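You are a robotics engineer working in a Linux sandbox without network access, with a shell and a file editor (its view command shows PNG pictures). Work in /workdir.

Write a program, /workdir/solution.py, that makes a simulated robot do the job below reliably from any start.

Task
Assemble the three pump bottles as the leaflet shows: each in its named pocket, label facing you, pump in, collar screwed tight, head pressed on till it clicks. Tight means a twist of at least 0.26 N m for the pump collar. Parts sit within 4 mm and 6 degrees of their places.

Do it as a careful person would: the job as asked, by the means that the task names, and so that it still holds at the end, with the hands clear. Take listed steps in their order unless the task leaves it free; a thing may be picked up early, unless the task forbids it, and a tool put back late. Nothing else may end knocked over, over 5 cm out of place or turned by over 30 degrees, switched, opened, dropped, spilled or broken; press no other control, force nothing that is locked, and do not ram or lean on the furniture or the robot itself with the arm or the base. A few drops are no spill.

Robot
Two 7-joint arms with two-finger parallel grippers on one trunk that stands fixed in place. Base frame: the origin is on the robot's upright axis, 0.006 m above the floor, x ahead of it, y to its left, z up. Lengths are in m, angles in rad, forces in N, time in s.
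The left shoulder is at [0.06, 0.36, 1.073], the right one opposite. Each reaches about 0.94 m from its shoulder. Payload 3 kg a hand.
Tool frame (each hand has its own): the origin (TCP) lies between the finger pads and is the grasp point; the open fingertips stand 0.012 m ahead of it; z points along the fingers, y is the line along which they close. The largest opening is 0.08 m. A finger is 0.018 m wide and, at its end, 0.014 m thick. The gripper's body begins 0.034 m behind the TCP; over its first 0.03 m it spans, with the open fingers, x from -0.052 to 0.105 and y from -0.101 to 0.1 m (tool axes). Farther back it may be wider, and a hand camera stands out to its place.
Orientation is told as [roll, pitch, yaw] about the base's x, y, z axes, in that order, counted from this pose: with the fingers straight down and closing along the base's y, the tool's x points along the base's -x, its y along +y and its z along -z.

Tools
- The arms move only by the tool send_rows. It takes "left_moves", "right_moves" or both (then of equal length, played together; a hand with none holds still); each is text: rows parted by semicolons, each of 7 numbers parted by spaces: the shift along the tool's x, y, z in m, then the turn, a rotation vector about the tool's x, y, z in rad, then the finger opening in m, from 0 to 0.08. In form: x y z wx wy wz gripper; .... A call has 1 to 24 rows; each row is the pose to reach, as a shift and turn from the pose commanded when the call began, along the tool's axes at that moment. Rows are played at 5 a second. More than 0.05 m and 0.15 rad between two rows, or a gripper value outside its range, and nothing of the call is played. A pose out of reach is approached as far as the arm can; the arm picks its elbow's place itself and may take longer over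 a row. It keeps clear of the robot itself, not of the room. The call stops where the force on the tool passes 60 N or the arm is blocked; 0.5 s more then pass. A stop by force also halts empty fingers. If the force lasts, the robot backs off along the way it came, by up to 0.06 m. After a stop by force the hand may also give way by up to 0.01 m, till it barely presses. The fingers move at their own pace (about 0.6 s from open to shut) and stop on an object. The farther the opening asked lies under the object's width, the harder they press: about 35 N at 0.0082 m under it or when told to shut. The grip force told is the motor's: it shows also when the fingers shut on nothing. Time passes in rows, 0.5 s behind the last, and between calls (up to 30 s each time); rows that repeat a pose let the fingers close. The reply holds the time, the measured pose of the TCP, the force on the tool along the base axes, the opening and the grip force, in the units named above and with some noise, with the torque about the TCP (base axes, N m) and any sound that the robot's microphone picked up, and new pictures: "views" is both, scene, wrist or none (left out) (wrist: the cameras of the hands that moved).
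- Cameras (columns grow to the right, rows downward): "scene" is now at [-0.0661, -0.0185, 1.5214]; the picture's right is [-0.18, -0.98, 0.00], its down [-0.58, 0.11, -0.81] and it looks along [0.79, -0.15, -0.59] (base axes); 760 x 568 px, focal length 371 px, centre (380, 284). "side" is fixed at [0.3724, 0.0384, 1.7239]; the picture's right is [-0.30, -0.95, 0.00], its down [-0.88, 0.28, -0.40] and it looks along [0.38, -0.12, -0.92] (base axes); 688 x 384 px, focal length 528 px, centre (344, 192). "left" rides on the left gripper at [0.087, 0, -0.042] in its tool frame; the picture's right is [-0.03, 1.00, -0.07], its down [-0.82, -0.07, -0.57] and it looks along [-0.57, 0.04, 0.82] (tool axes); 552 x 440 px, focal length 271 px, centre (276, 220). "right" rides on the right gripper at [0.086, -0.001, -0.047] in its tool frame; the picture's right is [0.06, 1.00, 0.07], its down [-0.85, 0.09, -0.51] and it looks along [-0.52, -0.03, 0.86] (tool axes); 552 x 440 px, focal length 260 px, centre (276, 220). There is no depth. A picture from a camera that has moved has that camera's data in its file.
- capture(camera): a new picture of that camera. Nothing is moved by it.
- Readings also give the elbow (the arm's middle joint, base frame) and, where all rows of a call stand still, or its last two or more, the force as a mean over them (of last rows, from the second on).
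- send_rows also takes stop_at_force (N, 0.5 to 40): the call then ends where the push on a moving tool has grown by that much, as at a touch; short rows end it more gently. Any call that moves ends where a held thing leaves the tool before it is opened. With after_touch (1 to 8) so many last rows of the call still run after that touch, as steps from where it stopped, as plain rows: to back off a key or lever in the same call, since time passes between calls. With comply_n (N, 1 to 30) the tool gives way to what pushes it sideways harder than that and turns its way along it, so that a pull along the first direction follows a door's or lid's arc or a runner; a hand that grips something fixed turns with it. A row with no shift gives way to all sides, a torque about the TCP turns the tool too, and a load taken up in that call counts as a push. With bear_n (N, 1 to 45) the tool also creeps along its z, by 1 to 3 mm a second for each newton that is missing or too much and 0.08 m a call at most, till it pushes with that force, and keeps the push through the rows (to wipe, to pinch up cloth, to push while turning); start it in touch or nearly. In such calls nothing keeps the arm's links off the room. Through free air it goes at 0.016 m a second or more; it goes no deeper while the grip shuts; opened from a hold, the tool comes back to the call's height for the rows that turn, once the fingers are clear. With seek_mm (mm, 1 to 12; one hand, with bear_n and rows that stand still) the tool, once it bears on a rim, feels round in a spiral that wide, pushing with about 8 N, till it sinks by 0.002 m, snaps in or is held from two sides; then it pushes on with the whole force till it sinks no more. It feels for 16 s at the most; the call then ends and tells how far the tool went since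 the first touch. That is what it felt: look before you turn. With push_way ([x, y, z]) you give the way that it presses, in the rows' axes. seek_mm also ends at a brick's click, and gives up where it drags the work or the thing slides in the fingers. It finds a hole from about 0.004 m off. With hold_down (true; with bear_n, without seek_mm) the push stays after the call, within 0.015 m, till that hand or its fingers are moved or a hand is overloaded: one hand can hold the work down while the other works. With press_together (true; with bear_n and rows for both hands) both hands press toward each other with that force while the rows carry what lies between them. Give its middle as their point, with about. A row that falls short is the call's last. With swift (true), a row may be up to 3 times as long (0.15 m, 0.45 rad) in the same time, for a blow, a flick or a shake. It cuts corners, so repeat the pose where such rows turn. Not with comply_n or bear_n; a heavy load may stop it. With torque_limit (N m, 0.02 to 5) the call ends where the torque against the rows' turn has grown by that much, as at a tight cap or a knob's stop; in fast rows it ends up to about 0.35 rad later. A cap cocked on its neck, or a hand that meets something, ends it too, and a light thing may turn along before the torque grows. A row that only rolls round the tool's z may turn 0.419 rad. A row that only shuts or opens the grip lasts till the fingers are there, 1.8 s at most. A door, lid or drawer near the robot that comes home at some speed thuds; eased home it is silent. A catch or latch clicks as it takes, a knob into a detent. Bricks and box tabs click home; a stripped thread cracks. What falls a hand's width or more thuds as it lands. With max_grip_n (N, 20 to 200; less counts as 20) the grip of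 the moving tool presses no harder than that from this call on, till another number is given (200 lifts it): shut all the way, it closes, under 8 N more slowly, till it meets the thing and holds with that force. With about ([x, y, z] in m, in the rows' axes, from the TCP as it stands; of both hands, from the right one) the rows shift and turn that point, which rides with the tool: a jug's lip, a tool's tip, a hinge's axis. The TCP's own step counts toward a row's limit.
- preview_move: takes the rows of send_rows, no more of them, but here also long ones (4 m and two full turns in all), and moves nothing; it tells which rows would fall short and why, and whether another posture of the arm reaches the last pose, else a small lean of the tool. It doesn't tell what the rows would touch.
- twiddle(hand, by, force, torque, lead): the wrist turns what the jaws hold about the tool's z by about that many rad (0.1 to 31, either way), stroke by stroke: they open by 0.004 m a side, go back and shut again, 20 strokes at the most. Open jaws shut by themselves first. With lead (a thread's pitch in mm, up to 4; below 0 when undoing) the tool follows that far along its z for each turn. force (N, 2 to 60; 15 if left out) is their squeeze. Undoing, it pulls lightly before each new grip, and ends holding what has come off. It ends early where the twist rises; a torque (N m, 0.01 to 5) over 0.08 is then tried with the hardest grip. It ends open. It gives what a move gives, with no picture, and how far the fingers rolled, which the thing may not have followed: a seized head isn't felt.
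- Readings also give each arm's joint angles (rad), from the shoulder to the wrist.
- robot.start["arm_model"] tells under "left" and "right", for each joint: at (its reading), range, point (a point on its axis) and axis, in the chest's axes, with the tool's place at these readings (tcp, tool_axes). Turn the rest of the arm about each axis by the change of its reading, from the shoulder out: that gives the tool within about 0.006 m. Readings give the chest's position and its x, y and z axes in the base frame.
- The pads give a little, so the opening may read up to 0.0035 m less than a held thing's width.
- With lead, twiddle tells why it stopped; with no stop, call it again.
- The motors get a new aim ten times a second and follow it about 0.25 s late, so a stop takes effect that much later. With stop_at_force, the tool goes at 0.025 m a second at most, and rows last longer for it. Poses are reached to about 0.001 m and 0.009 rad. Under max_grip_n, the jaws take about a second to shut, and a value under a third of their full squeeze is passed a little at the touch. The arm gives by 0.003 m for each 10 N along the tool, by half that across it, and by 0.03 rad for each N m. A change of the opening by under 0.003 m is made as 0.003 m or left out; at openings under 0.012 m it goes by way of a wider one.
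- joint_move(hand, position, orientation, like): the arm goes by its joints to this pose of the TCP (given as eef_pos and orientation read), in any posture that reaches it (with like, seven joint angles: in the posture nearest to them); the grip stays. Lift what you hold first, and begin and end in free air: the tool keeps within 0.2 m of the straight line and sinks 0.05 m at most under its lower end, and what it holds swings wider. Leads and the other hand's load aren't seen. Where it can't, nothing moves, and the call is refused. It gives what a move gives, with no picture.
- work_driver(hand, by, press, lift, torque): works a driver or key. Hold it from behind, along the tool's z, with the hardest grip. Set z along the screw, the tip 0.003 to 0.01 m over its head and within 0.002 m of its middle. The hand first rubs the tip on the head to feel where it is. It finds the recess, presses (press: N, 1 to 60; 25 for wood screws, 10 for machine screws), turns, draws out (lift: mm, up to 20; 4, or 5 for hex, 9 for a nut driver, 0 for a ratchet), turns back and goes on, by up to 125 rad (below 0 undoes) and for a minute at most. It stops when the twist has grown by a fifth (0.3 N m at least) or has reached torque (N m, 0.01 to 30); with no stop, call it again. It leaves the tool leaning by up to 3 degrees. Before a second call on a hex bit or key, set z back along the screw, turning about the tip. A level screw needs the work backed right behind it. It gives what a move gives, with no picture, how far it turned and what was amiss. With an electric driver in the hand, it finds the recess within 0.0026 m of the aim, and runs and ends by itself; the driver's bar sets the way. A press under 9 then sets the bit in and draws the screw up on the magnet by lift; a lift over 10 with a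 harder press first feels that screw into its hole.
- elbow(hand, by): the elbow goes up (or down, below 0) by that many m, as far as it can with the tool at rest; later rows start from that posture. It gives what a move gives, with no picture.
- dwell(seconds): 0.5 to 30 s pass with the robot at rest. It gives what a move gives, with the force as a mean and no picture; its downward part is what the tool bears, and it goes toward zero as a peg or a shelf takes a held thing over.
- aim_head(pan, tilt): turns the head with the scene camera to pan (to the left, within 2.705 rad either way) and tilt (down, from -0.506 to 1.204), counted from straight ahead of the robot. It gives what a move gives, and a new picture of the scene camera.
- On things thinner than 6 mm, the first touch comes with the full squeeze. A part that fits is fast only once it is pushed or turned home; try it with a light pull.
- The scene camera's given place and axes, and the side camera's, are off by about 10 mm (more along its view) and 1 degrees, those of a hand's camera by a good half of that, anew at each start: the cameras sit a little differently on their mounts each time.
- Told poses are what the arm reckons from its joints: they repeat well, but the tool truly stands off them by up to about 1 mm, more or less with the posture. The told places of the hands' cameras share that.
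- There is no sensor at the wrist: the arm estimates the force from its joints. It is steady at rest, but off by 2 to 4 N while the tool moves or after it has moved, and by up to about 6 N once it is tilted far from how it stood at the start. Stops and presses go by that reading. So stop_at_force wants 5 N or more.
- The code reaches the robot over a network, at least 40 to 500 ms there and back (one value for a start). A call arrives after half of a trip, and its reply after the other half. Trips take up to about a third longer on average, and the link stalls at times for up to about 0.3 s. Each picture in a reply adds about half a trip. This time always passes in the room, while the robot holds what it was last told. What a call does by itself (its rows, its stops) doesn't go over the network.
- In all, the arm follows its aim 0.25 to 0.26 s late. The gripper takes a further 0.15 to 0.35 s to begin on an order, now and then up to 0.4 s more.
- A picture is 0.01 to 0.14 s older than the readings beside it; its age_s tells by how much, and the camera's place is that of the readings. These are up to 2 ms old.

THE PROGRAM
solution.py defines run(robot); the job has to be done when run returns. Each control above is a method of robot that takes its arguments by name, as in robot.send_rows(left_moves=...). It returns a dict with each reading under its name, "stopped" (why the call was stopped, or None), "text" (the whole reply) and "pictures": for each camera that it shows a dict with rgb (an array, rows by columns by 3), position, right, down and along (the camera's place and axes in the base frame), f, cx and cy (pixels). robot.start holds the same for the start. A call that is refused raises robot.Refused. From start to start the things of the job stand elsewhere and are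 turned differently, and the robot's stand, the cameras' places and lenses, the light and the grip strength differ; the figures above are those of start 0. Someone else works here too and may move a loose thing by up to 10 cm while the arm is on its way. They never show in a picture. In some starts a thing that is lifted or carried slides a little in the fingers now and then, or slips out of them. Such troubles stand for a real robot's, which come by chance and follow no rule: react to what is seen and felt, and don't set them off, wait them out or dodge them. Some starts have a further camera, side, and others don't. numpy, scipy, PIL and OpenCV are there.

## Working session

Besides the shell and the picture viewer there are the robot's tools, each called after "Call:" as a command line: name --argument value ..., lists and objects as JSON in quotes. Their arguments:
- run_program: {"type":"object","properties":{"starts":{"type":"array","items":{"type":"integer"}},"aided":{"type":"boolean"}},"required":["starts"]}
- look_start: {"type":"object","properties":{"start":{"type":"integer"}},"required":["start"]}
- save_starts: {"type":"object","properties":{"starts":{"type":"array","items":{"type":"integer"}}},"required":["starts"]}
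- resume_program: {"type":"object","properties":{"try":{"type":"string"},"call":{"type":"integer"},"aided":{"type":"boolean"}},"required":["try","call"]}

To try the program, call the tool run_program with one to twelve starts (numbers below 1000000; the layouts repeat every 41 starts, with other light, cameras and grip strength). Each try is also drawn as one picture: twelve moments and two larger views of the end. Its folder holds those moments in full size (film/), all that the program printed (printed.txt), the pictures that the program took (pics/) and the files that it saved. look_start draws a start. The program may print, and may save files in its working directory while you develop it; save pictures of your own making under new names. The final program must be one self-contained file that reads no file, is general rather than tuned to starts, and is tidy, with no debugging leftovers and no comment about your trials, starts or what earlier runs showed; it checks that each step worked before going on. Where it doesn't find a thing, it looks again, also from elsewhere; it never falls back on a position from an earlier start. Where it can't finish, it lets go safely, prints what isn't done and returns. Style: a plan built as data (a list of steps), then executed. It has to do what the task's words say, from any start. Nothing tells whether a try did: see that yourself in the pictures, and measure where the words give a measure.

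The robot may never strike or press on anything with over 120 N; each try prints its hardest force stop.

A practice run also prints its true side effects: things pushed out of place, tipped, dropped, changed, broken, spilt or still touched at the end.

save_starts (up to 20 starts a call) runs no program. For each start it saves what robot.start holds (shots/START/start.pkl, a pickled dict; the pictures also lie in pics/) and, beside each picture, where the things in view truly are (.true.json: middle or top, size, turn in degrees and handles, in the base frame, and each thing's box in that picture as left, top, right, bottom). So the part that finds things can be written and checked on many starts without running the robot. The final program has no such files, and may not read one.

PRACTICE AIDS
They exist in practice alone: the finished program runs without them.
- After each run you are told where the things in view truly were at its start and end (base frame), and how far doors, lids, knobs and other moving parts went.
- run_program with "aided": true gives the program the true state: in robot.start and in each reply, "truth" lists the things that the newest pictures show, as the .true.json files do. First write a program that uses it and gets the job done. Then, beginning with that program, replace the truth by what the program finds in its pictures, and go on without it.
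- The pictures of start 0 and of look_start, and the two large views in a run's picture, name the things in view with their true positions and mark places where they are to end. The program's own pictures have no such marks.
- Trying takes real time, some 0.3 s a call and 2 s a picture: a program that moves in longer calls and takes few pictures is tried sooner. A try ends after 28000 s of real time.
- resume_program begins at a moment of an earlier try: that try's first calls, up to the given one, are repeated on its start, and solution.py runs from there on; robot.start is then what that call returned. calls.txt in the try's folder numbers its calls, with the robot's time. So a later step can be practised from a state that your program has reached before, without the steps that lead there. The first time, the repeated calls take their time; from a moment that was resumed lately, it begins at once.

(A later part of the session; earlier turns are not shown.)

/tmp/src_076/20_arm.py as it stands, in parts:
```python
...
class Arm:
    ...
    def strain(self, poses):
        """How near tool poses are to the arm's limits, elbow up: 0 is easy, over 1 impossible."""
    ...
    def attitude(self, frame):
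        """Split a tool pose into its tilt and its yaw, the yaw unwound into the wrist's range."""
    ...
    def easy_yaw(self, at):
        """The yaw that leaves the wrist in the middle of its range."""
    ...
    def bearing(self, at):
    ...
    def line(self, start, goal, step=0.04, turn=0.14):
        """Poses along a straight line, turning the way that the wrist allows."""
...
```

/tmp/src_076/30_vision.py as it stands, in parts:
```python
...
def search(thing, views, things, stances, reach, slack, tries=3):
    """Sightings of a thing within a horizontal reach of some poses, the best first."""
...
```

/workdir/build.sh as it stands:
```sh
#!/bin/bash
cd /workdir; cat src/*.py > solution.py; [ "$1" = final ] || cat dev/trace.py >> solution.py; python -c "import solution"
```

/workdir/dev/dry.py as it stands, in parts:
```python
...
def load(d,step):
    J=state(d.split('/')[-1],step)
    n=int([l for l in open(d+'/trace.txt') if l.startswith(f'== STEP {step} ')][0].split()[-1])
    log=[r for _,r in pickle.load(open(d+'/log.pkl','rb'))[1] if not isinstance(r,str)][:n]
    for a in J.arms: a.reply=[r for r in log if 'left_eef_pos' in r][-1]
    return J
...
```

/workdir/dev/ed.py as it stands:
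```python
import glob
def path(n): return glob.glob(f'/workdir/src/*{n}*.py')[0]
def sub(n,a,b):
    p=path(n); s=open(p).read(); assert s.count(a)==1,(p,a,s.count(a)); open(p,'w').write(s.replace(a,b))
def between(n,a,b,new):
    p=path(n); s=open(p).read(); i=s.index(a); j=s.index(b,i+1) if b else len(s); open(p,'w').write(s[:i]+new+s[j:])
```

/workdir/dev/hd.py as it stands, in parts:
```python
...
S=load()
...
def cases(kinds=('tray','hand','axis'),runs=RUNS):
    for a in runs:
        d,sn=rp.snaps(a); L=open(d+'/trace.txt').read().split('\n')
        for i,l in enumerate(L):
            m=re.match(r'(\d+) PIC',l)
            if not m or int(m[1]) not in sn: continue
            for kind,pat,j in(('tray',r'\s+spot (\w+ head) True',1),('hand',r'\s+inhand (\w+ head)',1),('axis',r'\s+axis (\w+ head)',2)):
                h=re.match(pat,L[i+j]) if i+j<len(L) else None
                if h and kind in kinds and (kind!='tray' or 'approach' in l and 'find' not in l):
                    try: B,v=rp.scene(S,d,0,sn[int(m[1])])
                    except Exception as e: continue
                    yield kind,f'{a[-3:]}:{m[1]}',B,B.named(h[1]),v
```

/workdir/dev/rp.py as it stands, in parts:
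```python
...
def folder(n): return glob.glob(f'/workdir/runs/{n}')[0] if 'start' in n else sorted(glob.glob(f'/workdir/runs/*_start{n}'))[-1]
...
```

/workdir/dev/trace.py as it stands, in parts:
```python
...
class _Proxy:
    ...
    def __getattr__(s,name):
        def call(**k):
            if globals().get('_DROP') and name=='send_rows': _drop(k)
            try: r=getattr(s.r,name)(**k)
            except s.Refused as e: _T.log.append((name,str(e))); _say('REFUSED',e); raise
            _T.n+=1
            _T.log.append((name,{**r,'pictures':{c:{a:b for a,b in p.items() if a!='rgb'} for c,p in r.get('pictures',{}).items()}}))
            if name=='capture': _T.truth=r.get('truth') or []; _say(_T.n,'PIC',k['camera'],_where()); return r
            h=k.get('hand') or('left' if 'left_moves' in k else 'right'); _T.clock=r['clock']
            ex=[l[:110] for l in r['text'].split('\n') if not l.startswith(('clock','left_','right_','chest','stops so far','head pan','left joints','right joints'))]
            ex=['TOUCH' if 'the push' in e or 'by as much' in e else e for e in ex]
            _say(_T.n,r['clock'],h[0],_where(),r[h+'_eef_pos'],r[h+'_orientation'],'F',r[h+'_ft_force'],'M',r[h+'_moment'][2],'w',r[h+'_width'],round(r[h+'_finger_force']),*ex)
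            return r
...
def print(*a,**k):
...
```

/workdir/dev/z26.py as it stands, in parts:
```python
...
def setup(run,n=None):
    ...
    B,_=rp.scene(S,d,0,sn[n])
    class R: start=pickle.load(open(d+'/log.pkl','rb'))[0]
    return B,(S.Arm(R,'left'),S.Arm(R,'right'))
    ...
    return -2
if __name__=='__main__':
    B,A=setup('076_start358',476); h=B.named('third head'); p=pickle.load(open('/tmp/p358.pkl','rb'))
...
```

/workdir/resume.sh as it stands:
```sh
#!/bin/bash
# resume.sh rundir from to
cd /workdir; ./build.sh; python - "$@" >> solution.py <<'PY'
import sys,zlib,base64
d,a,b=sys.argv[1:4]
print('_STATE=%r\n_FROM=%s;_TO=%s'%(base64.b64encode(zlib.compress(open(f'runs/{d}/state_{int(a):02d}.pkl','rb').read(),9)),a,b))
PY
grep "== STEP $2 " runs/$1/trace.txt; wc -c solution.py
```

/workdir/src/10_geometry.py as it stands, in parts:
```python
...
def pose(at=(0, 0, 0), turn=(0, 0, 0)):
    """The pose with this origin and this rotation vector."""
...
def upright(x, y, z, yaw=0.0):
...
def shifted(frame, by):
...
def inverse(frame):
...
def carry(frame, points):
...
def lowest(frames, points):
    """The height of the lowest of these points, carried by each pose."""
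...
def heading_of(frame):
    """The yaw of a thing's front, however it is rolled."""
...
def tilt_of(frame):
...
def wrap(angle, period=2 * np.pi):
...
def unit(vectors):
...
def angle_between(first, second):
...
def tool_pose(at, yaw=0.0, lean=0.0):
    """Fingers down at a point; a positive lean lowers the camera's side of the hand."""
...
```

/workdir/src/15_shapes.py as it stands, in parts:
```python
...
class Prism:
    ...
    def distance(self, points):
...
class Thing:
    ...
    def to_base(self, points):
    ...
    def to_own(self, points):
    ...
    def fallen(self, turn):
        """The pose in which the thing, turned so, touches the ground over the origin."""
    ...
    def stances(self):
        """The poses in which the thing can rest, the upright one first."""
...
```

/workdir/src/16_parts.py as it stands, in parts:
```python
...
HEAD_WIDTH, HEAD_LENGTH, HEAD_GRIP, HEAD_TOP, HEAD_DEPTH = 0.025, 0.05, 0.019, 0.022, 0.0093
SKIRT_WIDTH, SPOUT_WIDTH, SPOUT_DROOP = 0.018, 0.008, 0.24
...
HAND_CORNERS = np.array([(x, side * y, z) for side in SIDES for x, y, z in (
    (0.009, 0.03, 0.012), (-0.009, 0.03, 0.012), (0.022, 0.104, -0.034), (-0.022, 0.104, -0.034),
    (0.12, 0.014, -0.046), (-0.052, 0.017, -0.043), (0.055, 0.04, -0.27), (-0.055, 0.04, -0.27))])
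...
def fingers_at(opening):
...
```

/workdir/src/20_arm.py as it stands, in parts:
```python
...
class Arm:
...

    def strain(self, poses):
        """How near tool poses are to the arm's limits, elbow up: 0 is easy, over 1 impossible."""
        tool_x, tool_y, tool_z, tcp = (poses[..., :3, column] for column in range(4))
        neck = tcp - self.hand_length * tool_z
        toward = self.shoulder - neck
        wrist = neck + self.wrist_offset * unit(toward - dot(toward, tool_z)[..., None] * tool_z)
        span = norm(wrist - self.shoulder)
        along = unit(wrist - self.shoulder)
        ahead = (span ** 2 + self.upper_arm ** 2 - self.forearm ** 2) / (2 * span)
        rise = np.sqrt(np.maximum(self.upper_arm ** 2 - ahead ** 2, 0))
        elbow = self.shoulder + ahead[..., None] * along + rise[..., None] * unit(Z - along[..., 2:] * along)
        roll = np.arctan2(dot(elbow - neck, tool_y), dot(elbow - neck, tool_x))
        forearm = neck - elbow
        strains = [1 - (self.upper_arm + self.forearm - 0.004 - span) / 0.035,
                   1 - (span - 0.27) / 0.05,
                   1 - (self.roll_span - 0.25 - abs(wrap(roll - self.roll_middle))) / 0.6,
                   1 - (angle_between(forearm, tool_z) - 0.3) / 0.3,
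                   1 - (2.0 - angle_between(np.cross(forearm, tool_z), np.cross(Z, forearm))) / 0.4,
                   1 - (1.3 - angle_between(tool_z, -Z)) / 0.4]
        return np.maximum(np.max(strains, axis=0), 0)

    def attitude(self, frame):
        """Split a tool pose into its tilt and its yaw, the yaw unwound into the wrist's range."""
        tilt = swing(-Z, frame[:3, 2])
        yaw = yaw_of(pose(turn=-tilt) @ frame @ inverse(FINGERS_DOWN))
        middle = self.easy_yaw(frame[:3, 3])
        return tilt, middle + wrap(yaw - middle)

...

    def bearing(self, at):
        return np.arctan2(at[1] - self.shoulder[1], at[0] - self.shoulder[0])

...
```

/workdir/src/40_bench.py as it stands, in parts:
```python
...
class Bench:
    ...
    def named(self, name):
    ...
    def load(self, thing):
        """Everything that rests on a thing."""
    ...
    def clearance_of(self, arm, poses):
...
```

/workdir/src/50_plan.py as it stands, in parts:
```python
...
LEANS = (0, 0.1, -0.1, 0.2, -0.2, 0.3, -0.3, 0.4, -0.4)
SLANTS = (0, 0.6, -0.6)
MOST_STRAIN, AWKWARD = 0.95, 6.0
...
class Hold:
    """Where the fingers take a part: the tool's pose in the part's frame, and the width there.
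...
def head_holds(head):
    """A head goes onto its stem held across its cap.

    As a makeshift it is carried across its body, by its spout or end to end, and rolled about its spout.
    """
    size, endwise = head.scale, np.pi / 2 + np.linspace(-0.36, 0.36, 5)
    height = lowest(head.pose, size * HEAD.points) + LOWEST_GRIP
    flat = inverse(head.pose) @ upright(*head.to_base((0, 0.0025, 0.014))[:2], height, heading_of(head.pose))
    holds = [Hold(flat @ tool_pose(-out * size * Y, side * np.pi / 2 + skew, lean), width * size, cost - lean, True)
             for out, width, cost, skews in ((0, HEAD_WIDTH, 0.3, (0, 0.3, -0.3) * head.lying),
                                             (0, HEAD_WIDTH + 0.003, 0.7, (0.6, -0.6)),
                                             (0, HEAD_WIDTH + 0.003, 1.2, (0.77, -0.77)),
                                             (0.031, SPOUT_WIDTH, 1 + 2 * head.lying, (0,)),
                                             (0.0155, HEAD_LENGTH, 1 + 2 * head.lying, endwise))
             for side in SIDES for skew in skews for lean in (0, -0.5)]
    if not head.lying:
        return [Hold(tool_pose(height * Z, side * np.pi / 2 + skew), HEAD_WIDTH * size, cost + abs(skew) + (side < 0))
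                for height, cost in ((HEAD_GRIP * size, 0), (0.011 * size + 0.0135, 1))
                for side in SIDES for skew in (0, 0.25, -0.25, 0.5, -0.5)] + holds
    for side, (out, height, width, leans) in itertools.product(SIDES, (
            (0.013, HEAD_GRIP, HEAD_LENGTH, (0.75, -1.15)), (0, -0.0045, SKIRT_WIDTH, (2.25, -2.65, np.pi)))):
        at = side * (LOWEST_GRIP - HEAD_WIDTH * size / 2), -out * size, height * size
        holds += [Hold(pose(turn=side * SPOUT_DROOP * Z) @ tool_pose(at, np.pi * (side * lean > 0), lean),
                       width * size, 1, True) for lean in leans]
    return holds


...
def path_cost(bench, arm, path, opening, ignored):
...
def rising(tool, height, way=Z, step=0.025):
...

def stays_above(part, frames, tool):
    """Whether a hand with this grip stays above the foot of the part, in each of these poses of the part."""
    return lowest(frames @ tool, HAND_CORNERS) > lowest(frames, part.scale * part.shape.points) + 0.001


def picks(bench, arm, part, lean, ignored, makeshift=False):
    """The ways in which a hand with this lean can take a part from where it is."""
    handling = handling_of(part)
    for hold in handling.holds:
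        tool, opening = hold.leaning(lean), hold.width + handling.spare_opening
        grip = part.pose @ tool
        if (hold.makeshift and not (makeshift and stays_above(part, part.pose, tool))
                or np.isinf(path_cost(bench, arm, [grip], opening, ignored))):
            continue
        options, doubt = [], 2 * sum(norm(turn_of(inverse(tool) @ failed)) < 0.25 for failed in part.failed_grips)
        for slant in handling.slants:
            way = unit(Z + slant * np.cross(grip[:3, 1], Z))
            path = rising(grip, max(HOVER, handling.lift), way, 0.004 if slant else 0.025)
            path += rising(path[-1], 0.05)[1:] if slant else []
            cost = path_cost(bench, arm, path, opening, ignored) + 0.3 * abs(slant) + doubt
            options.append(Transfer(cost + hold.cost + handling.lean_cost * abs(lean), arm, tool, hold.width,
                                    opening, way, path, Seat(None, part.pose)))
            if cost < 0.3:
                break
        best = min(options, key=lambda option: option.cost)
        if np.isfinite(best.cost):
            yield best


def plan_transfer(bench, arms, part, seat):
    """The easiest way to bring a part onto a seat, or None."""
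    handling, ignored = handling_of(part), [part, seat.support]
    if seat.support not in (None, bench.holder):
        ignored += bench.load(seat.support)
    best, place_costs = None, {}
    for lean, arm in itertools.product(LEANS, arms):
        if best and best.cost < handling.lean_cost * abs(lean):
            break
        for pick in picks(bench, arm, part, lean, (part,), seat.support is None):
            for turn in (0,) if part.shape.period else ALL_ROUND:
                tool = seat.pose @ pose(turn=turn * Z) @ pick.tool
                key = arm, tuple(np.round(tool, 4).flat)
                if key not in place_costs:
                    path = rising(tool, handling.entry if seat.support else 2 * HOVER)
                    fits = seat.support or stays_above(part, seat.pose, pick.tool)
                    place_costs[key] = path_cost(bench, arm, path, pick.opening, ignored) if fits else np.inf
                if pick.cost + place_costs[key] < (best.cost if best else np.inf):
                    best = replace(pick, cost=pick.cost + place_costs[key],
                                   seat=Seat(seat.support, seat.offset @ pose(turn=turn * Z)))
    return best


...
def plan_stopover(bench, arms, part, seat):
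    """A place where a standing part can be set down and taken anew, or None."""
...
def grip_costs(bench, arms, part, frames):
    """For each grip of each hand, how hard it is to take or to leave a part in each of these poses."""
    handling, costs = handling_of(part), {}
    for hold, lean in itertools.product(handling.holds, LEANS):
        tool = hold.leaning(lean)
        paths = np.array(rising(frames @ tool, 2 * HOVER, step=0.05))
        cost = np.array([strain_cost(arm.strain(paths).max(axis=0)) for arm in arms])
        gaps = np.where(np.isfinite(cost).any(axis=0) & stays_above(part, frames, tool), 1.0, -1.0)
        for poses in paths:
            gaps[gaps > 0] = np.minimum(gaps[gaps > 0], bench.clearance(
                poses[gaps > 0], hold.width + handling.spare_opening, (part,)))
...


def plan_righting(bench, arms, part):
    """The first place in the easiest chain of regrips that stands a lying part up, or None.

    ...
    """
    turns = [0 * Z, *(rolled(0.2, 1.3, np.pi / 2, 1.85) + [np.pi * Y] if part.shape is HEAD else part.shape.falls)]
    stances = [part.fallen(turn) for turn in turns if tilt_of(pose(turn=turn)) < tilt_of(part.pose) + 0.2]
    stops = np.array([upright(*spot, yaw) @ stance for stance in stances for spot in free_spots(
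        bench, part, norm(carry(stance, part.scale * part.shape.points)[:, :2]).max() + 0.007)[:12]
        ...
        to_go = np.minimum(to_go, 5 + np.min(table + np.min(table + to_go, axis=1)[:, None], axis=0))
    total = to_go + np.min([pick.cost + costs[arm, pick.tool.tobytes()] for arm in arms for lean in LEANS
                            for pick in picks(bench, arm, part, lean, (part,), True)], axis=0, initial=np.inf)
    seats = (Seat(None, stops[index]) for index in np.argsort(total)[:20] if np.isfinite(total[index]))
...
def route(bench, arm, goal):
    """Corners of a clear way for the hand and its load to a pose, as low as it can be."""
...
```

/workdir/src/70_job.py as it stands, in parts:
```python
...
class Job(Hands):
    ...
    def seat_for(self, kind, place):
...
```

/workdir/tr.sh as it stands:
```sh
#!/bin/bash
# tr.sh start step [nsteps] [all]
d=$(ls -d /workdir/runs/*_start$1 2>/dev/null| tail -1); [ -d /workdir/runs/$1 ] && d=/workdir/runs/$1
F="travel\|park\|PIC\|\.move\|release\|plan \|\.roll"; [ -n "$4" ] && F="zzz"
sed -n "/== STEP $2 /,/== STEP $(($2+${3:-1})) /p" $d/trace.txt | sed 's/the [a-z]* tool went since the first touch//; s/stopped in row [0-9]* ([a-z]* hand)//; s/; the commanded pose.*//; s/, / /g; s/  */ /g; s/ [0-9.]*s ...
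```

```bash
cd /workdir; ./tr.sh 078_start358 14 1 all | sed -n 14,40p; echo ....; ./tr.sh 078_start358 20 1 all | grep -v "plan third head None" | head -90
```

```text
8 PIC right find.look.picture
8 spot third head True 0.65 moved [ 67.3 -37.9 8.6] 34.6 err [-0.9 0. -0. ] yaw -28 tilt 74/75
 plan third head None
 plan third head right cost 4.6 lean 1.3 at [-0.0106 -0.0257 0.0165] way [0. 0. 1.]
 plan third head right cost 4.6 lean 1.3 at [-0.0106 -0.0257 0.0165] way [0. 0. 1.]
9 927.1 r approach.travel.move [0.7003 -0.2079 0.8218] [0.002 -0.399 0.958] F [-1.2 -0.5 1.4] M 0.17 w 0.0216 0
10 PIC right take.approach.picture
10 spot third head True 0.73 moved [ 0. 0. -0.] -0.0 err [-0.7 -0.5 -0. ] yaw -29 tilt 74/75
11 930.8 r bring.take.move [0.7003 -0.2092 0.8221] [0.002 -0.4 0.939] F [-0.9 0.5 -0.1] M 0.13 w 0.0216 0
12 934.4 r take.reach.feel [0.7004 -0.2093 0.7523] [0.002 -0.4 0.939] F [-0.6 -0.1 0.8] M 0.08 w 0.0216 0
13 935.9 r bring.take.grip [0.7004 -0.2093 0.7524] [0.002 -0.4 0.939] F [-0.7 0.0 1.0] M 0.08 w 0.0062 68
14 938.0 r bring.take.move [0.7 -0.2087 0.8231] [0.002 -0.4 0.939] F [-0.4 0.4 -1.2] M 0.19 w 0.0062 66
15 941.9 r present.travel.move [0.6536 -0.131 0.7689] [0.0 -0.4 -0.454] F [0.3 1.6 0.6] M -0.01 w 0.0062 67
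16 944.0 r put.lower.feel [0.6535 -0.1301 0.7524] [0.0 -0.4 -0.454] F [0.1 -0.3 0.1] M 0.08 w 0.0062 67 TOUCH
17 945.4 r put.let_go.release [0.6536 -0.1306 0.7524] [0.0 -0.4 -0.454] F [0.3 -0.2 -0.8] M 0.05 w 0.0322 0
18 946.7 r put.let_go.move [0.6535 -0.1308 0.7706] [0.0 -0.398 -0.454] F [0.8 -0.4 -0.8] M 0.06 w 0.0322 0
19 PIC right put.let_go.picture
19 spot third head True 0.66 moved [2.2 7.1 3.9] -3.3 err [-1.3 1.2 0.9] yaw -78 tilt 90/90
20 950.5 r put.let_go.move [0.6536 -0.1301 0.8225] [0.002 -0.4 -0.461] F [-0.2 -0.6 -0.7] M 0.07 w 0.0322 0
 plan third head None
 plan third head right cost 3.0 lean 0.7 at [-0.0078 -0.011 0.0183] way [0. 0. 1.]
 plan third head right cost 3.0 lean 0.7 at [-0.0078 -0.011 0.0183] way [0. 0. 1.]
!! Trying to put the left head on: there is no clear way for the right hand.
21 984.3 r back_off.feel [0.6533 -0.13 0.8926] [0.002 -0.4 -0.461] F [-0.2 1.0 -2.4] M 0.07 w 0.0621 0
 plan first head right cost 0.8 lean 0.2 at [0. 0. 0.0183] way [0. 0. 1.]
 plan second head right cost 4.0 lean 0.4 at [0. 0. 0.0241] way [-0.2 -0.5 0.9]
 plan third head None
....
== STEP 20 put the right head on after call 73
 plan third head right cost 4.5 lean 0.7 at [-0.0078 -0.011 0.0183] way [0. 0. 1.]
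 plan third head right cost 4.5 lean 0.7 at [-0.0078 -0.011 0.0183] way [0. 0. 1.]
!! Trying to put the right head on: there is no clear way for the right hand.
74 1137.0 r back_off.feel [0.6218 0.1452 1.0092] [-0.007 0.014 0.053] F [0.0 0.2 -1.8] M 0.16 w 0.0621 0
75 1139.7 r look.travel.move [0.6377 -0.1827 0.9946] [0.0 0.091 1.002] F [-0.5 0.1 -1.0] M 0.16 w 0.08 0
76 PIC right find.look.picture
77 1142.9 r look.travel.move [0.6148 -0.1001 0.9943] [-0.001 0.091 -0.202] F [0.1 -1.3 -0.3] M -0.04 w 0.08 0
78 PIC right find.look.picture
78 spot third head True 0.68 moved [ 1. -0.3 0. ] -0.3 err [-0.4 0.9 0.9] yaw -78 tilt 90/90
 plan third head right cost 6.4 lean 0.7 at [-0.0078 -0.011 0.0183] way [0. 0. 1.]
 plan third head right cost 6.4 lean 0.7 at [-0.0078 -0.011 0.0183] way [0. 0. 1.]
!! Trying to put the right head on: there is no clear way for the right hand.
79 1177.3 r back_off.feel [0.6148 -0.1005 1.0642] [-0.002 0.091 -0.199] F [-0.3 -0.1 -1.9] M 0.1 w 0.0621 0
 plan third head left cost 0.7 lean 1.5 at [-0.0039 0.0034 0.0135] way [0. 0. 1.]
 plan third head left cost 0.7 lean 1.5 at [-0.0039 0.0034 0.0135] way [0. 0. 1.]
80 1210.0 r travel.park.move [0.5596 -0.4203 1.1] [-0.002 0.0 -0.002] F [-0.4 0.7 -1.0] M 0.16 w 0.0621 0
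81 1212.1 r travel.park.fold [0.4195 -0.4194 1.1005] [0.002 -0.004 0.003] F [-0.1 0.3 -1.1] M 0.21 w 0.0621 0
82 1217.0 l approach.travel.move [0.6818 -0.1377 0.8216] [0.002 -0.299 -0.286] F [0.6 -1.7 2.9] M 0.23 w 0.038 0
83 PIC left take.approach.picture
83 spot third head True 0.76 moved [ 0.4 -0.5 0. ] 0.3 err [0.1 0.3 0.9] yaw -78 tilt 90/90
84 1220.7 l bring.take.move [0.6838 -0.1378 0.8223] [0.002 -0.297 -0.288] F [-1.4 -1.9 0.1] M 0.16 w 0.038 0
85 1224.4 l take.reach.feel [0.6839 -0.1382 0.7529] [0.002 -0.298 -0.286] F [0.4 -2.1 2.1] M 0.37 w 0.038 0
86 1225.9 l bring.take.grip [0.6838 -0.1381 0.7531] [0.002 -0.298 -0.279] F [-0.2 -1.8 1.4] M 0.15 w 0.0214 67
87 1227.9 l bring.take.move [0.6836 -0.1374 0.8216] [0.002 -0.297 -0.277] F [0.2 -1.4 0.3] M 0.27 w 0.0214 67
88 1231.0 l present.travel.move [0.6538 -0.184 0.7701] [0.004 -0.304 -0.75] F [-1.7 -0.4 2.7] M 0.36 w 0.0214 67
89 1232.6 l present.travel.keep_elbow_up [0.6538 -0.1843 0.7709] [0.005 -0.305 -0.751] F [0.6 0.3 1.2] M 0.04 w 0.0214 67 left hand out of reach approached as far as the arm can: row 1
90 1234.8 l put.lower.feel [0.6538 -0.184 0.7534] [0.005 -0.304 -0.751] F [0.4 -0.9 1.8] M 0.19 w 0.0214 67 TOUCH
91 1236.2 l put.let_go.release [0.6539 -0.184 0.7533] [-0.004 -0.3 -0.747] F [0.5 -0.3 1.0] M 0.21 w 0.0474 0
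92 1237.5 l put.let_go.move [0.6537 -0.1841 0.7719] [0.004 -0.305 -0.75] F [1.3 -0.2 -0.1] M 0.07 w 0.0474 0
93 PIC left put.let_go.picture
93 spot third head True 0.74 moved [-9.6 4.4 -0. ] 24.3 err [-0.5 1. 0.9] yaw -76 tilt 90/90
94 1241.6 l put.let_go.move [0.6538 -0.1838 0.8219] [0.004 -0.304 -0.751] F [0.4 -1.8 0.9] M -0.07 w 0.0474 0
 plan third head right cost 0.6 lean 1.6 at [-0.0039 0.0034 0.0135] way [0. 0. 1.]
 plan third head right cost 0.6 lean 1.6 at [-0.0039 0.0034 0.0135] way [0. 0. 1.]
95 1275.8 l travel.park.move [0.5581 0.4195 1.1008] [-0.004 0.002 0.002] F [0.6 -2.1 -1.2] M 0.31 w 0.0474 0
96 1277.6 l travel.park.fold [0.4201 0.42 1.0997] [0.0 -0.003 0.002] F [1.4 -1.8 0.6] M 0.14 w 0.0474 0
97 1282.7 r approach.travel.move [0.6481 -0.1828 0.8217] [0.004 -0.003 2.522] F [-1.2 0.4 0.0] M 0.05 w 0.038 0
98 PIC right take.approach.picture
98 spot third head True 0.79 moved [ 0.7 -0.6 0. ] -0.5 err [0.2 0.5 0.9] yaw -76 tilt 90/90
99 1286.2 r bring.take.move [0.6492 -0.1827 0.8228] [0.004 -0.003 2.513] F [-1.4 0.2 -1.0] M 0.06 w 0.038 0
100 1290.1 r take.reach.feel [0.6497 -0.1835 0.7527] [-0.002 0.002 2.513] F [-0.3 0.6 -0.4] M 0.14 w 0.038 0
101 1291.6 r bring.take.grip [0.6496 -0.1835 0.7527] [-0.002 0.002 2.512] F [-0.4 0.3 -0.4] M 0.14 w 0.0212 67
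102 1293.6 r bring.take.move [0.6481 -0.1832 0.822] [-0.002 0.002 2.513] F [-0.2 0.1 -1.5] M 0.13 w 0.0212 67
103 1298.2 r present.travel.move [0.6476 -0.1822 0.7692] [-0.002 0.002 1.047] F [-0.9 -0.4 0.3] M 0.14 w 0.0212 67
104 1300.2 r put.lower.feel [0.6482 -0.1822 0.7527] [-0.002 0.002 1.047] F [-0.7 0.4 1.2] M 0.09 w 0.0212 67 TOUCH
105 1301.9 r put.let_go.release [0.6482 -0.1822 0.7527] [-0.002 0.002 1.047] F [-0.9 0.7 0.6] M 0.08 w 0.0471 0
106 1303.1 r put.let_go.move [0.6473 -0.1823 0.7707] [-0.002 0.002 1.047] F [-0.5 0.4 -1.0] M 0.14 w 0.0471 0
107 PIC right put.let_go.picture
107 spot third head True 0.78 moved [ 1.3 0.1 -3.9] -0.5 err [ 0.3 -0.4 -0. ] yaw -29 tilt 74/75
108 1306.9 r put.let_go.move [0.6475 -0.1823 0.8231] [-0.002 0.002 1.047] F [-1.2 -0.7 -1.7] M 0.18 w 0.0471 0
 plan third head left cost 1.6 lean 0.8 at [-0.0078 -0.011 0.0183] way [0. 0. 1.]
 plan third head left cost 1.6 lean 0.8 at [-0.0078 -0.011 0.0183] way [0. 0. 1.]
109 1340.2 r travel.park.move [0.5595 -0.4201 1.1] [0.002 0.002 -0.003] F [-1.4 1.5 -1.2] M -0.06 w 0.0471 0
110 1342.0 r travel.park.fold [0.4197 -0.4195 1.1] [0.002 -0.002 0.003] F [0.3 0.0 0.1] M 0.14 w 0.0471 0
111 1347.2 l approach.travel.move [0.6532 -0.168 0.8235] [-0.002 -0.445 -0.531] F [0.1 -0.7 1.9] M 0.19 w 0.0623 0
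112 PIC left take.approach.picture
112 spot third head True 0.83 moved [ 0.3 -0.3 0. ] 0.6 err [ 0.4 -0.8 -0. ] yaw -28 tilt 74/75
113 1350.7 l bring.take.move [0.6539 -0.1675 0.8231] [0.005 -0.452 -0.524] F [0.0 -0.4 0.9] M 0.15 w 0.0623 0
114 1354.3 l take.reach.feel [0.6539 -0.1672 0.7535] [0.005 -0.452 -0.525] F [0.5 -0.2 2.5] M 0.15 w 0.0623 0
115 1356.1 l bring.take.grip [0.6546 -0.1675 0.7538] [0.0 -0.447 -0.522] F [-0.8 -0.5 1.4] M 0.12 w 0.0469 67
116 1358.2 l bring.take.move [0.6539 -0.1674 0.8229] [0.0 -0.445 -0.522] F [-0.1 -1.0 -0.9] M -0.1 w 0.0469 67
117 1363.5 l present.travel.move [0.6491 -0.1881 0.7705] [0.013 0.855 -2.85] F [-0.4 0.1 2.6] M 0.38 w 0.0469 67
118 1364.6 l present.travel.keep_elbow_up [0.6494 -0.1876 0.7702] [0.013 0.855 -2.85] F [-0.7 0.0 1.9] M 0.41 w 0.0469 66 left hand out of reach approached as far as the arm can: row 1
119 1366.7 l put.lower.feel [0.6494 -0.1877 0.754] [0.0 0.855 -2.859] F [-0.2 -0.1 2.7] M 0.4 w 0.0469 67 TOUCH
120 1368.2 l put.let_go.release [0.6495 -0.1875 0.7539] [0.0 0.855 -2.859] F [0.1 -0.1 2.0] M 0.4 w 0.0729 0
121 1369.5 l put.let_go.move [0.6494 -0.1875 0.7717] [0.0 0.855 -2.859] F [-1.5 -0.8 0.2] M 0.13 w 0.0729 0
122 PIC left put.let_go.picture
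122 spot third head True 0.82 moved [ 0.3 -0.2 0.5] -2.0 err [-0.6 -0.3 0. ] yaw -0 tilt 0/0
123 1373.5 l put.let_go.move [0.6493 -0.1872 0.8236] [-0.002 0.855 -2.861] F [-0.2 -1.8 0.8] M 0.26 w 0.0729 0
 plan third head right cost 1.1 lean 0.1 at [0. 0. 0.0183] way [-0.3 0.4 0.9]
124 1380.2 l travel.park.move [0.5599 0.4207 1.098] [-0.009 0.004 0.005] F [-0.1 -2.3 0.3] M 0.14 w 0.0729 0
125 1382.0 l travel.park.fold [0.4202 0.4193 1.1001] [-0.005 0.001 -0.003] F [1.1 -1.7 1.2] M 0.28 w 0.0729 0
126 1386.3 r approach.travel.move [0.6266 -0.1479 0.8637] [0.002 0.099 2.311] F [-1.3 0.5 0.2] M 0.16 w 0.0331 0
127 PIC right take.approach.picture
127 spot third head True 0.86 moved [-0.1 0.6 0. ] 0.2 err [-0.7 0.3 0. ] yaw 0 tilt 0/0
128 1390.2 r bring.take.move [0.6268 -0.1477 0.8143] [-0.002 0.099 2.308] F [-0.8 -0.1 0.1] M 0.28 w 0.0331 0
129 1394.1 r take.reach.feel [0.6505 -0.1745 0.7531] [0.0 0.098 2.316] F [-1.4 0.7 0.7] M 0.3 w 0.0331 0
130 1395.5 r bring.take.grip [0.6504 -0.1744 0.7532] [0.0 0.1 2.316] F [-0.9 0.8 0.5] M 0.29 w 0.0225 66
131 1397.6 r bring.take.move [0.6264 -0.1476 0.8137] [0.0 0.099 2.309] F [-1.1 0.9 -1.2] M 0.15 w 0.0225 67
132 1403.3 r present.travel.move [0.6261 0.0643 0.9116] [0.0 0.101 0.3] F [-0.6 0.5 0.6] M 0.21 w 0.0225 67
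133 PIC right put.present.picture
133 inhand third head 0.63 [-0. 0.2 0.3] [ 0. 0. -0.] err [ 0.1 -0.3 -0.9] yaw -0 tilt 0/0
133 spot holder True 0.72 moved [ 0. -0.3 0. ] 0.2 err [ 0.1 0.4 -0.1] yaw -0 tilt 0/0
133 spot blue bottle True 0.72 moved [0.1 0. 0. ] 0.0 err [0.1 0.7 0.1] yaw -0 tilt 0/0
134 1406.0 r present.settle.move [0.6275 0.0642 0.9128] [0.0 0.1 0.3] F [-0.1 0.5 -0.5] M 0.21 w 0.0225 67
135 1407.1 r present.settle.move [0.6275 0.0642 0.913] [0.0 0.1 0.3] F [-0.2 0.5 -0.5] M 0.2 w 0.0225 67
136 1408.5 r touch.hop.move [0.6255 0.0684 0.9104] [0.0 0.1 0.302] F [-0.2 0.2 -0.8] M 0.16 w 0.0225 67
137 1410.7 r push_onto_stem.touch.feel [0.6256 0.0683 0.9048] [0.0 0.1 0.302] F [-1.8 -0.2 0.5] M 0.27 w 0.0225 67 TOUCH
138 1412.1 r touch.hop.move [0.6267 0.0638 0.9074] [0.0 0.1 0.311] F [-1.5 0.8 -1.1] M 0.27 w 0.0225 67
```

```bash
cd /workdir/dev; cat > st.py <<'E'
"""load a saved job state with the current source"""
from hd import *
import time
def state(run,n):
    d=rp.folder(run); start,log=pickle.load(open(d+'/log.pkl','rb'))
    call=int(re.search(r'== STEP %d .* after call (\d+)'%n,open(d+'/trace.txt').read())[1])
    replies=[r for nm,r in log if not isinstance(r,str)]
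    reply=next((r for r in replies[:call][::-1] if 'left_eef_pos' in r),start)
    sh={'h':S.HOLDER,'p':S.PUMP,'c':S.COLLAR,'d':S.HEAD,'t':S.PUMP_TRAY,**S.BOTTLES,**vars(S)}
    class U(pickle.Unpickler):
        def persistent_load(s,k): return None if k=='robot' else reply if k=='reply' else sh[k]
    job=S.Job.__new__(S.Job); job.__dict__.update(U(open(f'{d}/state_{n:02d}.pkl','rb')).load()); return job
def put_arm(arm,p):
    e=S.Rotation.from_matrix((p@S.inverse(S.FINGERS_DOWN))[:3,:3]).as_euler('xyz')
    arm.reply={**arm.reply,arm.side+'_eef_pos':p[:3,3],arm.side+'_orientation':e}; arm.aim=p
E
cat > z29.py <<'E'
from st import *
J=state('078_start358',20); B=J.bench; h=B.named('third head'); h.failed_grips=()
stop=S.plan_righting(B,J.arms,h); tr=S.plan_transfer(B,J.arms,h,stop); arm=tr.arm; arm.opening=tr.opening
g=tr.path[-1]; print(arm.side,g,arm.attitude(g),arm.attitude(arm.pose),arm.easy_yaw(g[:3,3]))
print('rise',[(round(float(arm.strain(p)),2),round(B.clearance_of(arm,[p])*1e3)) for p in S.rising(g,.25)])
for z in (.9,.95,1.0):
    over=S.shifted(g,(z-g[2,3])*S.Z)
    for a in (S.tool_pose(over[:3,3],arm.attitude(over)[1]),arm.pose):
        print(z,[(round(float(arm.strain(p)),2),round(B.clearance_of(arm,[p])*1e3)) for p in arm.line(a,over)])
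E
python z29.py
```

```text
right [[ 0.3325  0.8356  0.4373  0.667 ]
 [ 0.5057 -0.5493  0.6652 -0.1329]
 [ 0.7961 -0.     -0.6052  0.8228]
 [ 0.      0.      0.      1.    ]] (array([ 0.7694, -0.5058,  0.    ]), np.float64(4.13081478382396)) (array([-0.0095,  0.0105,  0.    ]), np.float64(0.05104950083325188)) 1.1432399537376157
rise [(0.05, 12), (0.05, 19), (0.05, 43), (0.05, 50), (0.05, 50), (0.05, 50), (0.13, 50), (0.24, 50), (0.36, 50), (0.47, 50), (0.59, 50), (0.7, 50)]
0.9 [(1.75, 50), (1.84, 50), (1.58, 50), (1.24, 50), (0.79, 50), (0.29, 50), (0.05, 50)]
0.9 [(0.0, 50), (0.0, 27), (0.0, 26), (0.0, 25), (0.0, 25), (0.0, 50), (0.0, 50), (0.0, 50), (0.0, 50), (0.0, 50), (0.0, 50), (0.0, 50), (0.0, 50), (0.0, 50), (0.0, 50), (0.0, 50), (0.0, 50), (0.0, 50), (0.04, 50), (0.14, 50), (0.53, 50), (0.92, 50), (1.32, 50), (1.72, 50), (1.65, 50), (1.27, 50), (0.89, 50), (0.53, 50), (0.17, 50), (0.05, 50)]
0.95 [(1.73, 50), (1.88, 50), (1.66, 50), (1.37, 50), (0.99, 50), (0.53, 50), (0.08, 50)]
0.95 [(0.0, 50), (0.0, 50), (0.0, 50), (0.0, 50), (0.0, 50), (0.0, 50), (0.0, 50), (0.0, 50), (0.0, 50), (0.0, 50), (0.0, 50), (0.0, 50), (0.0, 50), (0.0, 50), (0.0, 50), (0.0, 50), (0.0, 50), (0.0, 50), (0.0, 50), (0.02, 50), (0.39, 50), (0.76, 50), (1.14, 50), (1.52, 50), (1.87, 50), (1.5, 50), (1.13, 50), (0.77, 50), (0.42, 50), (0.08, 50)]
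1.0 [(1.72, 50), (1.85, 50), (1.73, 50), (1.49, 50), (1.17, 50), (0.77, 50), (0.34, 50)]
1.0 [(0.0, 50), (0.0, 50), (0.0, 50), (0.0, 50), (0.0, 50), (0.0, 50), (0.0, 50), (0.0, 50), (0.0, 50), (0.0, 50), (0.0, 50), (0.0, 50), (0.0, 50), (0.0, 50), (0.0, 50), (0.0, 50), (0.0, 50), (0.0, 50), (0.0, 50), (0.0, 50), (0.27, 50), (0.62, 50), (0.98, 50), (1.33, 50), (1.69, 50), (1.72, 50), (1.36, 50), (1.01, 50), (0.67, 50), (0.34, 50)]
```

```bash
cd /workdir/dev; grep -n "easy_yaw" ../src/*.py; python - <<'E'
from ed import *
sub('20','''    def strain(self, poses):
        """How near tool poses are to the arm's limits, elbow up: 0 is easy, over 1 impossible."""
''','''    def posture(self, poses):
        """For tool poses, elbow up: the span from shoulder to wrist, the forearm, and the roll from its middle."""
''')
sub('20','''        forearm = neck - elbow
''','''        return span, neck - elbow, wrap(roll - self.roll_middle)

    def strain(self, poses):
        """How near tool poses are to the arm's limits: 0 is easy, over 1 impossible."""
        (span, forearm, roll), tool_z = self.posture(poses), poses[..., :3, 2]
''')
sub('20','abs(wrap(roll - self.roll_middle))) / 0.6','abs(roll)) / 0.6')
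between('20','        middle = self.easy_yaw','    def bearing','''        roughly = self.bearing(frame[:3, 3]) + self.roll_middle + self.posture(frame)[2]
        return tilt, roughly + wrap(yaw - roughly)

''')
E
python z29.py | cut -c1-400
```

```text
../src/20_arm.py:88:        middle = self.easy_yaw(frame[:3, 3])
../src/20_arm.py:91:    def easy_yaw(self, at):Traceback (most recent call last):
  File "/workdir/dev/z29.py", line 4, in <module>
    g=tr.path[-1]; print(arm.side,g,arm.attitude(g),arm.attitude(arm.pose),arm.easy_yaw(g[:3,3]))
                                                                           ^^^^^^^^^^^^
AttributeError: 'Arm' object has no attribute 'easy_yaw'
```

```bash
cd /workdir/dev; python - <<'E'
from ed import *
sub('50','''SLANTS = (0, 0.6''','''MAKESHIFT_LEANS = (*LEANS, -0.55, -0.7, -0.85)
SLANTS = (0, 0.6''')
between('50','    holds = [Hold(flat @','    if not head.lying','''    holds = [Hold(flat @ tool_pose(-out * size * Y, side * np.pi / 2 + skew), width * size, cost, True)
             for out, width, cost, skews in ((0, HEAD_WIDTH, 0.3, (0, 0.3, -0.3) if head.lying else ()),
                                             (0, HEAD_WIDTH + 0.003, 0.7, (0.6, -0.6)),
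                                             (0, HEAD_WIDTH + 0.003, 1.2, (0.77, -0.77)),
                                             (0.031, SPOUT_WIDTH, 1 + head.lying, (0,)),
                                             (0.0155, HEAD_LENGTH, 1 + 2 * head.lying, endwise))
             for side in SIDES for skew in skews]
''')
sub('50','(2.25, -2.65, np.pi)','(2.3, -2.6)')
between('50','def stays_above','def picks','''def stays_above(part, frames, tool):
    """Whether a hand with this grip stays above the foot of the part, in each of these poses of the part."""
    return lowest(frames @ tool, HAND_CORNERS) > lowest(frames, part.scale * part.shape.points) + 0.001


def goes_around(part, tool, opening):
    """Whether the open fingers are clear of the part itself and of its ground."""
    points = carry(inverse(tool), part.scale * part.shape.points)
    return stays_above(part, part.pose, tool) and all(
        finger.distance(points).min() > 0.0008 for finger in fingers_at(round(opening, 3)))


''')
sub('50','''        if (hold.makeshift and not (makeshift and stays_above(part, part.pose, tool))
                or np.isinf(path_cost(bench, arm, [grip], opening, ignored))):
''','''        usable = makeshift and goes_around(part, tool, opening) if hold.makeshift else lean in LEANS
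        if not usable or np.isinf(path_cost(bench, arm, [grip], opening, ignored)):
''')
sub('50','for lean, arm in itertools.product(LEANS, arms):','for lean, arm in itertools.product(MAKESHIFT_LEANS, arms):')
sub('50','itertools.product(handling.holds, LEANS)','itertools.product(handling.holds, MAKESHIFT_LEANS)')
sub('50','for arm in arms for lean in LEANS\n','for arm in arms for lean in MAKESHIFT_LEANS\n')
sub('50','''    stances = [part.fallen(turn) for turn in turns if tilt_of(pose(turn=turn)) < tilt_of(part.pose) + 0.2]
''','''    stances = [stance for stance in map(part.fallen, turns)
               if tilt_of(stance) + angle_between(stance[2, :3], part.pose[2, :3]) < tilt_of(part.pose) + 0.3]
''')
E
sed -i 's/,arm.easy_yaw(g\[:3,3\])//' z29.py; python -m cProfile -s cumtime z29.py | cut -c1-200 | head -36
```

```text
right [[ 0.3325  0.8356  0.4373  0.667 ]
 [ 0.5057 -0.5493  0.6652 -0.1329]
 [ 0.7961 -0.     -0.6052  0.8228]
 [ 0.      0.      0.      1.    ]] (array([ 0.7694, -0.5058,  0.    ]), np.float64(-2.1523705233556254)) (array([-0.0095,  0.0105,  0.    ]), np.float64(0.051049500833252104))
rise [(0.05, 12), (0.05, 19), (0.05, 43), (0.05, 50), (0.05, 50), (0.05, 50), (0.13, 50), (0.24, 50), (0.36, 50), (0.47, 50), (0.59, 50), (0.7, 50)]
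0.9 [(1.41, 50), (1.2, 50), (0.99, 50), (0.79, 50), (0.58, 50), (0.37, 50), (0.17, 50), (0.0, 50), (0.0, 50), (0.0, 50), (0.0, 50), (0.0, 50), (0.0, 50), (0.0, 50), (0.0, 50), (0.0, 50), (0.0, 50), (0
0.9 [(0.0, 50), (0.0, 27), (0.0, 27), (0.0, 28), (0.0, 50), (0.0, 50), (0.04, 50), (0.11, 50), (0.16, 50), (0.19, 50), (0.18, 50), (0.14, 50), (0.17, 50), (0.19, 50), (0.15, 50), (0.06, 50), (0.0, 50)
0.95 [(1.41, 50), (1.2, 50), (0.99, 50), (0.78, 50), (0.57, 50), (0.36, 50), (0.15, 50), (0.0, 50), (0.0, 50), (0.0, 50), (0.0, 50), (0.0, 50), (0.0, 50), (0.0, 50), (0.0, 50), (0.0, 50), (0.0, 50), (
0.95 [(0.0, 50), (0.0, 50), (0.0, 50), (0.0, 50), (0.0, 50), (0.0, 50), (0.05, 50), (0.14, 50), (0.2, 50), (0.24, 50), (0.26, 50), (0.25, 50), (0.22, 50), (0.17, 50), (0.13, 50), (0.09, 50), (0.07, 50
1.0 [(1.41, 50), (1.19, 50), (0.98, 50), (0.77, 50), (0.55, 50), (0.34, 50), (0.13, 50), (0.0, 50), (0.0, 50), (0.0, 50), (0.0, 50), (0.0, 50), (0.0, 50), (0.0, 50), (0.0, 50), (0.0, 50), (0.0, 50), (
1.0 [(0.0, 50), (0.0, 50), (0.0, 50), (0.0, 50), (0.0, 50), (0.0, 50), (0.06, 50), (0.16, 50), (0.24, 50), (0.29, 50), (0.33, 50), (0.35, 50), (0.35, 50), (0.34, 50), (0.33, 50), (0.32, 50), (0.32, 50
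         13561468 function calls (13544945 primitive calls) in 77.764 seconds

   Ordered by: cumulative time

   ncalls  tottime  percall  cumtime  percall filename:lineno(function)
    413/1    0.007    0.000   77.772   77.772 {built-in method builtins.exec}
        1    0.003    0.003   77.772   77.772 z29.py:1(<module>)
        1    0.007    0.007   73.389   73.389 50_plan.py:248(plan_righting)
     3889   12.217    0.003   71.175    0.018 40_bench.py:299(clearance)
        1    0.139    0.139   66.450   66.450 50_plan.py:233(grip_costs)
   116159    0.390    0.000   41.589    0.000 distance.py:2793(cdist)
   116159   41.002    0.000   41.002    0.000 {built-in method scipy.spatial._distance_pybind.cdist_euclidean}
  2197118   10.872    0.000   10.872    0.000 {method 'reduce' of 'numpy.ufunc' objects}
   366451    3.252    0.000   10.785    0.000 15_shapes.py:45(distance)
      411    0.056    0.000   10.166    0.025 50_plan.py:155(picks)
     2824    0.047    0.000    9.169    0.003 50_plan.py:131(path_cost)
   411987    0.572    0.000    7.654    0.000 fromnumeric.py:69(_wrapreduction)
   370298    0.353    0.000    7.556    0.000 fromnumeric.py:3052(max)
        2    0.012    0.006    6.815    3.407 50_plan.py:179(plan_transfer)
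       86    0.000    0.000    3.429    0.040 {built-in method builtins.next}
        2    0.000    0.000    3.427    1.713 50_plan.py:267(<genexpr>)
  1347648    0.595    0.000    3.109    0.000 {method 'any' of 'numpy.ndarray' objects}
     3844    0.139    0.000    2.722    0.001 20_arm.py:77(strain)
  1347680    0.354    0.000    2.514    0.000 _methods.py:57(_any)
   372619    0.191    0.000    1.697    0.000 {method 'min' of 'numpy.ndarray' objects}
```

```bash
cd /workdir/dev; cat > z30.py <<'E'
from st import *
import sys
def settle(h):
    tl=S.tilt_of(h.pose)
    for a,b in((.2,0),(1.85,np.pi/2)):
        if abs(tl-a)<.01:
            foot=S.lowest(h.pose,h.scale*h.shape.points); ax=S.unit(np.cross(h.pose[:3,2],S.Z))
            h.pose=S.pose(h.at,ax*(a-b))@S.shifted(h.pose,-h.at); h.pose=S.shifted(h.pose,(foot-S.lowest(h.pose,h.scale*h.shape.points))*S.Z)
def routes(B,tr,h):
    arm=tr.arm; o=''; p0=h.pose
    for a,b,held in((arm.home,tr.path[-1],0),(S.shifted(tr.path[0],.07*tr.way),S.shifted(tr.seat.pose,.02*S.Z)@tr.tool,1),(S.shifted(tr.seat.pose,.07*S.Z)@tr.tool,arm.gate,0)):
        put_arm(arm,a); arm.opening=0 if held else tr.opening; arm.reply[arm.side+'_width']=tr.width
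        arm.held,arm.held_pose=(h,S.inverse(tr.tool)) if held else (None,None)
        try: S.route(B,arm,b); o+='+'
        except S.Trouble: o+='X'
        if held: h.pose=tr.seat.pose
    h.pose=p0; return o
def chain(J,h,seat):
    B,A=J.bench,J.arms; out=[]
    for i in range(6):
        t=time.time()
        if S.plan_transfer(B,A,h,seat): out.append('ON'); break
        stop=S.plan_righting(B,A,h) if h.lying else S.plan_stopover(B,A,h,seat)
        if not stop: out.append('NONE %.0fs'%(time.time()-t)); break
        tr=S.plan_transfer(B,A,h,stop); f=lambda p:S.tilt_of(p@tr.tool@S.FINGERS_DOWN)*np.sign(-(p@tr.tool)[2,0])
        out.append('%s c%.1f w%.0f %.2f>%.2f t%.2f %s %.0fs'%(tr.arm.side[0],tr.cost,tr.width*1e3,f(h.pose),f(tr.seat.pose),S.tilt_of(stop.pose),routes(B,tr,h),time.time()-t))
        h.pose=stop.pose; settle(h)
    return ' | '.join(out)
if __name__=='__main__':
  for seed in range(int(sys.argv[1]),int(sys.argv[2])):
    r=np.random.default_rng(seed); n=358+seed%10
    J=state(f'076_start{n}',14); B=J.bench; H=[t for t in B.things if t.kind=='head']; h=H.pop(r.integers(3))
    B.things=[t for t in B.things if t not in H]
    st=h.stances()[2+seed%5 if seed%7 else 6]
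    while True:
        at=B.tray.to_base((r.uniform(-.11,.11),r.uniform(-.09,.02),S.TRAY_FLOOR)); h.pose=S.upright(*at,r.uniform(0,6.3))@st
        P=B.tray.to_own(h.to_base(h.shape.points))
        if (abs(P[:,:2]).max(0)<(.13,.11)).all() and min(p.distance(P).min() for p in B.tray.shape.prisms[2:4])>0: break
    print(seed,n,B.tray.to_own(at)[:2].round(2),'t%.2f h%.1f'%(S.tilt_of(st),S.heading_of(S.inverse(B.tray.pose)@h.pose)),chain(J,h,J.seat_for('head',1)),flush=True)
E
export OMP_NUM_THREADS=1 OPENBLAS_NUM_THREADS=1; (timeout 560 python z30.py 0 8 > /tmp/a.txt 2>&1 &) ; timeout 560 python z30.py 8 16 > /tmp/b.txt 2>&1; cat /tmp/a.txt /tmp/b.txt
```

```text
0 358 [-0.05 -0.09] t3.14 h1.5 r c2.1 w17 0.54>-0.75 t1.85 +++ 89s | r c1.8 w48 -0.13>-0.40 t1.30 +++ 58s | l c1.5 w48 0.45>-0.85 t0.00 +++ 61s | ON
1 359 [-0.04 -0.04] t1.30 h0.6 r c0.4 w23 0.00>0.00 t1.30 +++ 58s | r c2.5 w47 0.25>-0.85 t0.20 +++ 87s | ON
2 360 [-0.04 -0.  ] t1.57 h1.9 r c3.7 w49 0.42>-0.95 t0.20 +++ 69s | ON
3 361 [-0.06 -0.  ] t1.57 h-0.9 l c2.3 w51 -0.92>0.45 t0.20 +++ 66s | ON
8 366 [ 0.11 -0.05] t1.57 h0.2 r c9.6 w17 -0.93>-0.93 t1.57 +++ 60s | r c0.7 w23 0.00>0.00 t1.57 +++ 64s | l c2.4 w46 0.42>-0.95 t0.20 +++ 80s | ON
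9 367 [-0.05 -0.02] t3.14 h0.0 r c0.3 w27 0.00>0.00 t3.14 +++ 74s | r c1.3 w19 -0.84>0.45 t1.85 +++ 85s | r c0.6 w27 0.20>0.20 t1.57 +++ 68s | r c1.8 w53 -0.92>0.45 t0.20 +++ 67s | ON
```

```bash
cd /workdir; ./resume.sh 073_start329 17 24
```

```text
== STEP 17 put the middle head on after call 394
138923 solution.py
```

Call:
resume_program --try "070_start329" --call 426 --aided true

```text
start 329: the program ran to its end; ended at 1430 s after 210 calls; force stops 0; side effects: none; picture: runs/079_start329/film.png
truly, at the start (base frame, m): stone bottle holder middle [0.823, 0.039, 0.75], turned -158.0 degrees; brown shampoo bottle middle [0.75, 0.302, 0.793], turned 54.0 degrees; pump with dip tube middle [0.781, -0.196, 0.813], turned -52.0 degrees; green conditioner bottle middle [0.73, 0.439, 0.793], turned -168.0 degrees; pump with dip tube middle [0.785, -0.267, 0.813], turned -177.0 degrees; blue body wash bottle middle [0.832, 0.433, 0.793], turned 129.0 degrees; pump with dip tube middle [0.789, -0.338, 0.813], turned -153.0 degrees; pump collar middle [0.729, -0.21, 0.746], turned 161.0 degrees; pump head middle [0.629, -0.204, 0.748], turned -89.0 degrees; pump collar middle [0.705, -0.267, 0.746], turned 128.0 degrees; pump head middle [0.643, -0.29, 0.748], turned -10.0 degrees; pump collar middle [0.719, -0.335, 0.746], turned -145.0 degrees; pump head middle [0.67, -0.359, 0.748], turned -72.0 degrees; pump tray middle [0.724, -0.271, 0.79], turned -87.0 degrees
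truly, at the end (base frame, m): stone bottle holder middle [0.66, 0.057, 0.75], turned -91.0 degrees; brown shampoo bottle middle [0.661, 0.137, 0.797], turned -91.0 degrees; pump with dip tube middle [0.66, 0.057, 0.818], turned -32.0 degrees; green conditioner bottle middle [0.66, 0.057, 0.797], turned -92.0 degrees; pump with dip tube middle [0.661, 0.136, 0.818], turned -131.0 degrees; blue body wash bottle middle [0.759, -0.192, 0.772], turned 85.0 degrees; pump with dip tube middle [0.743, -0.206, 0.768], turned 122.0 degrees; pump collar middle [0.721, -0.226, 0.763], turned 93.0 degrees; pump head middle [0.649, 0.136, 0.888], turned -91.0 degrees; pump collar middle [0.661, 0.137, 0.849], turned -111.0 degrees; pump head middle [0.648, 0.057, 0.888], turned -90.0 degrees; pump collar middle [0.66, 0.057, 0.849], turned -24.0 degrees; pump head middle [0.682, -0.243, 0.762], turned 86.0 degrees; pump tray middle [0.742, -0.306, 0.79], turned -95.0 degrees
Trying to put the middle head on: the fingers met something on their way to the second head.
Trying to put the middle head on: no hand can bring the first head to its place.
Trying to put the right head on: no hand can bring the second head to its place.
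Trying to put the right head on: no hand can bring the second head to its place.
Trying to put the right head on: the second head does not go onto the stem and is taken anew.
Trying to put the right head on: the second head does not sit in its place.
Trying to put the right head on: no hand can bring the second head to its place.
clock 1429.9 calls 210 cpu 870
```

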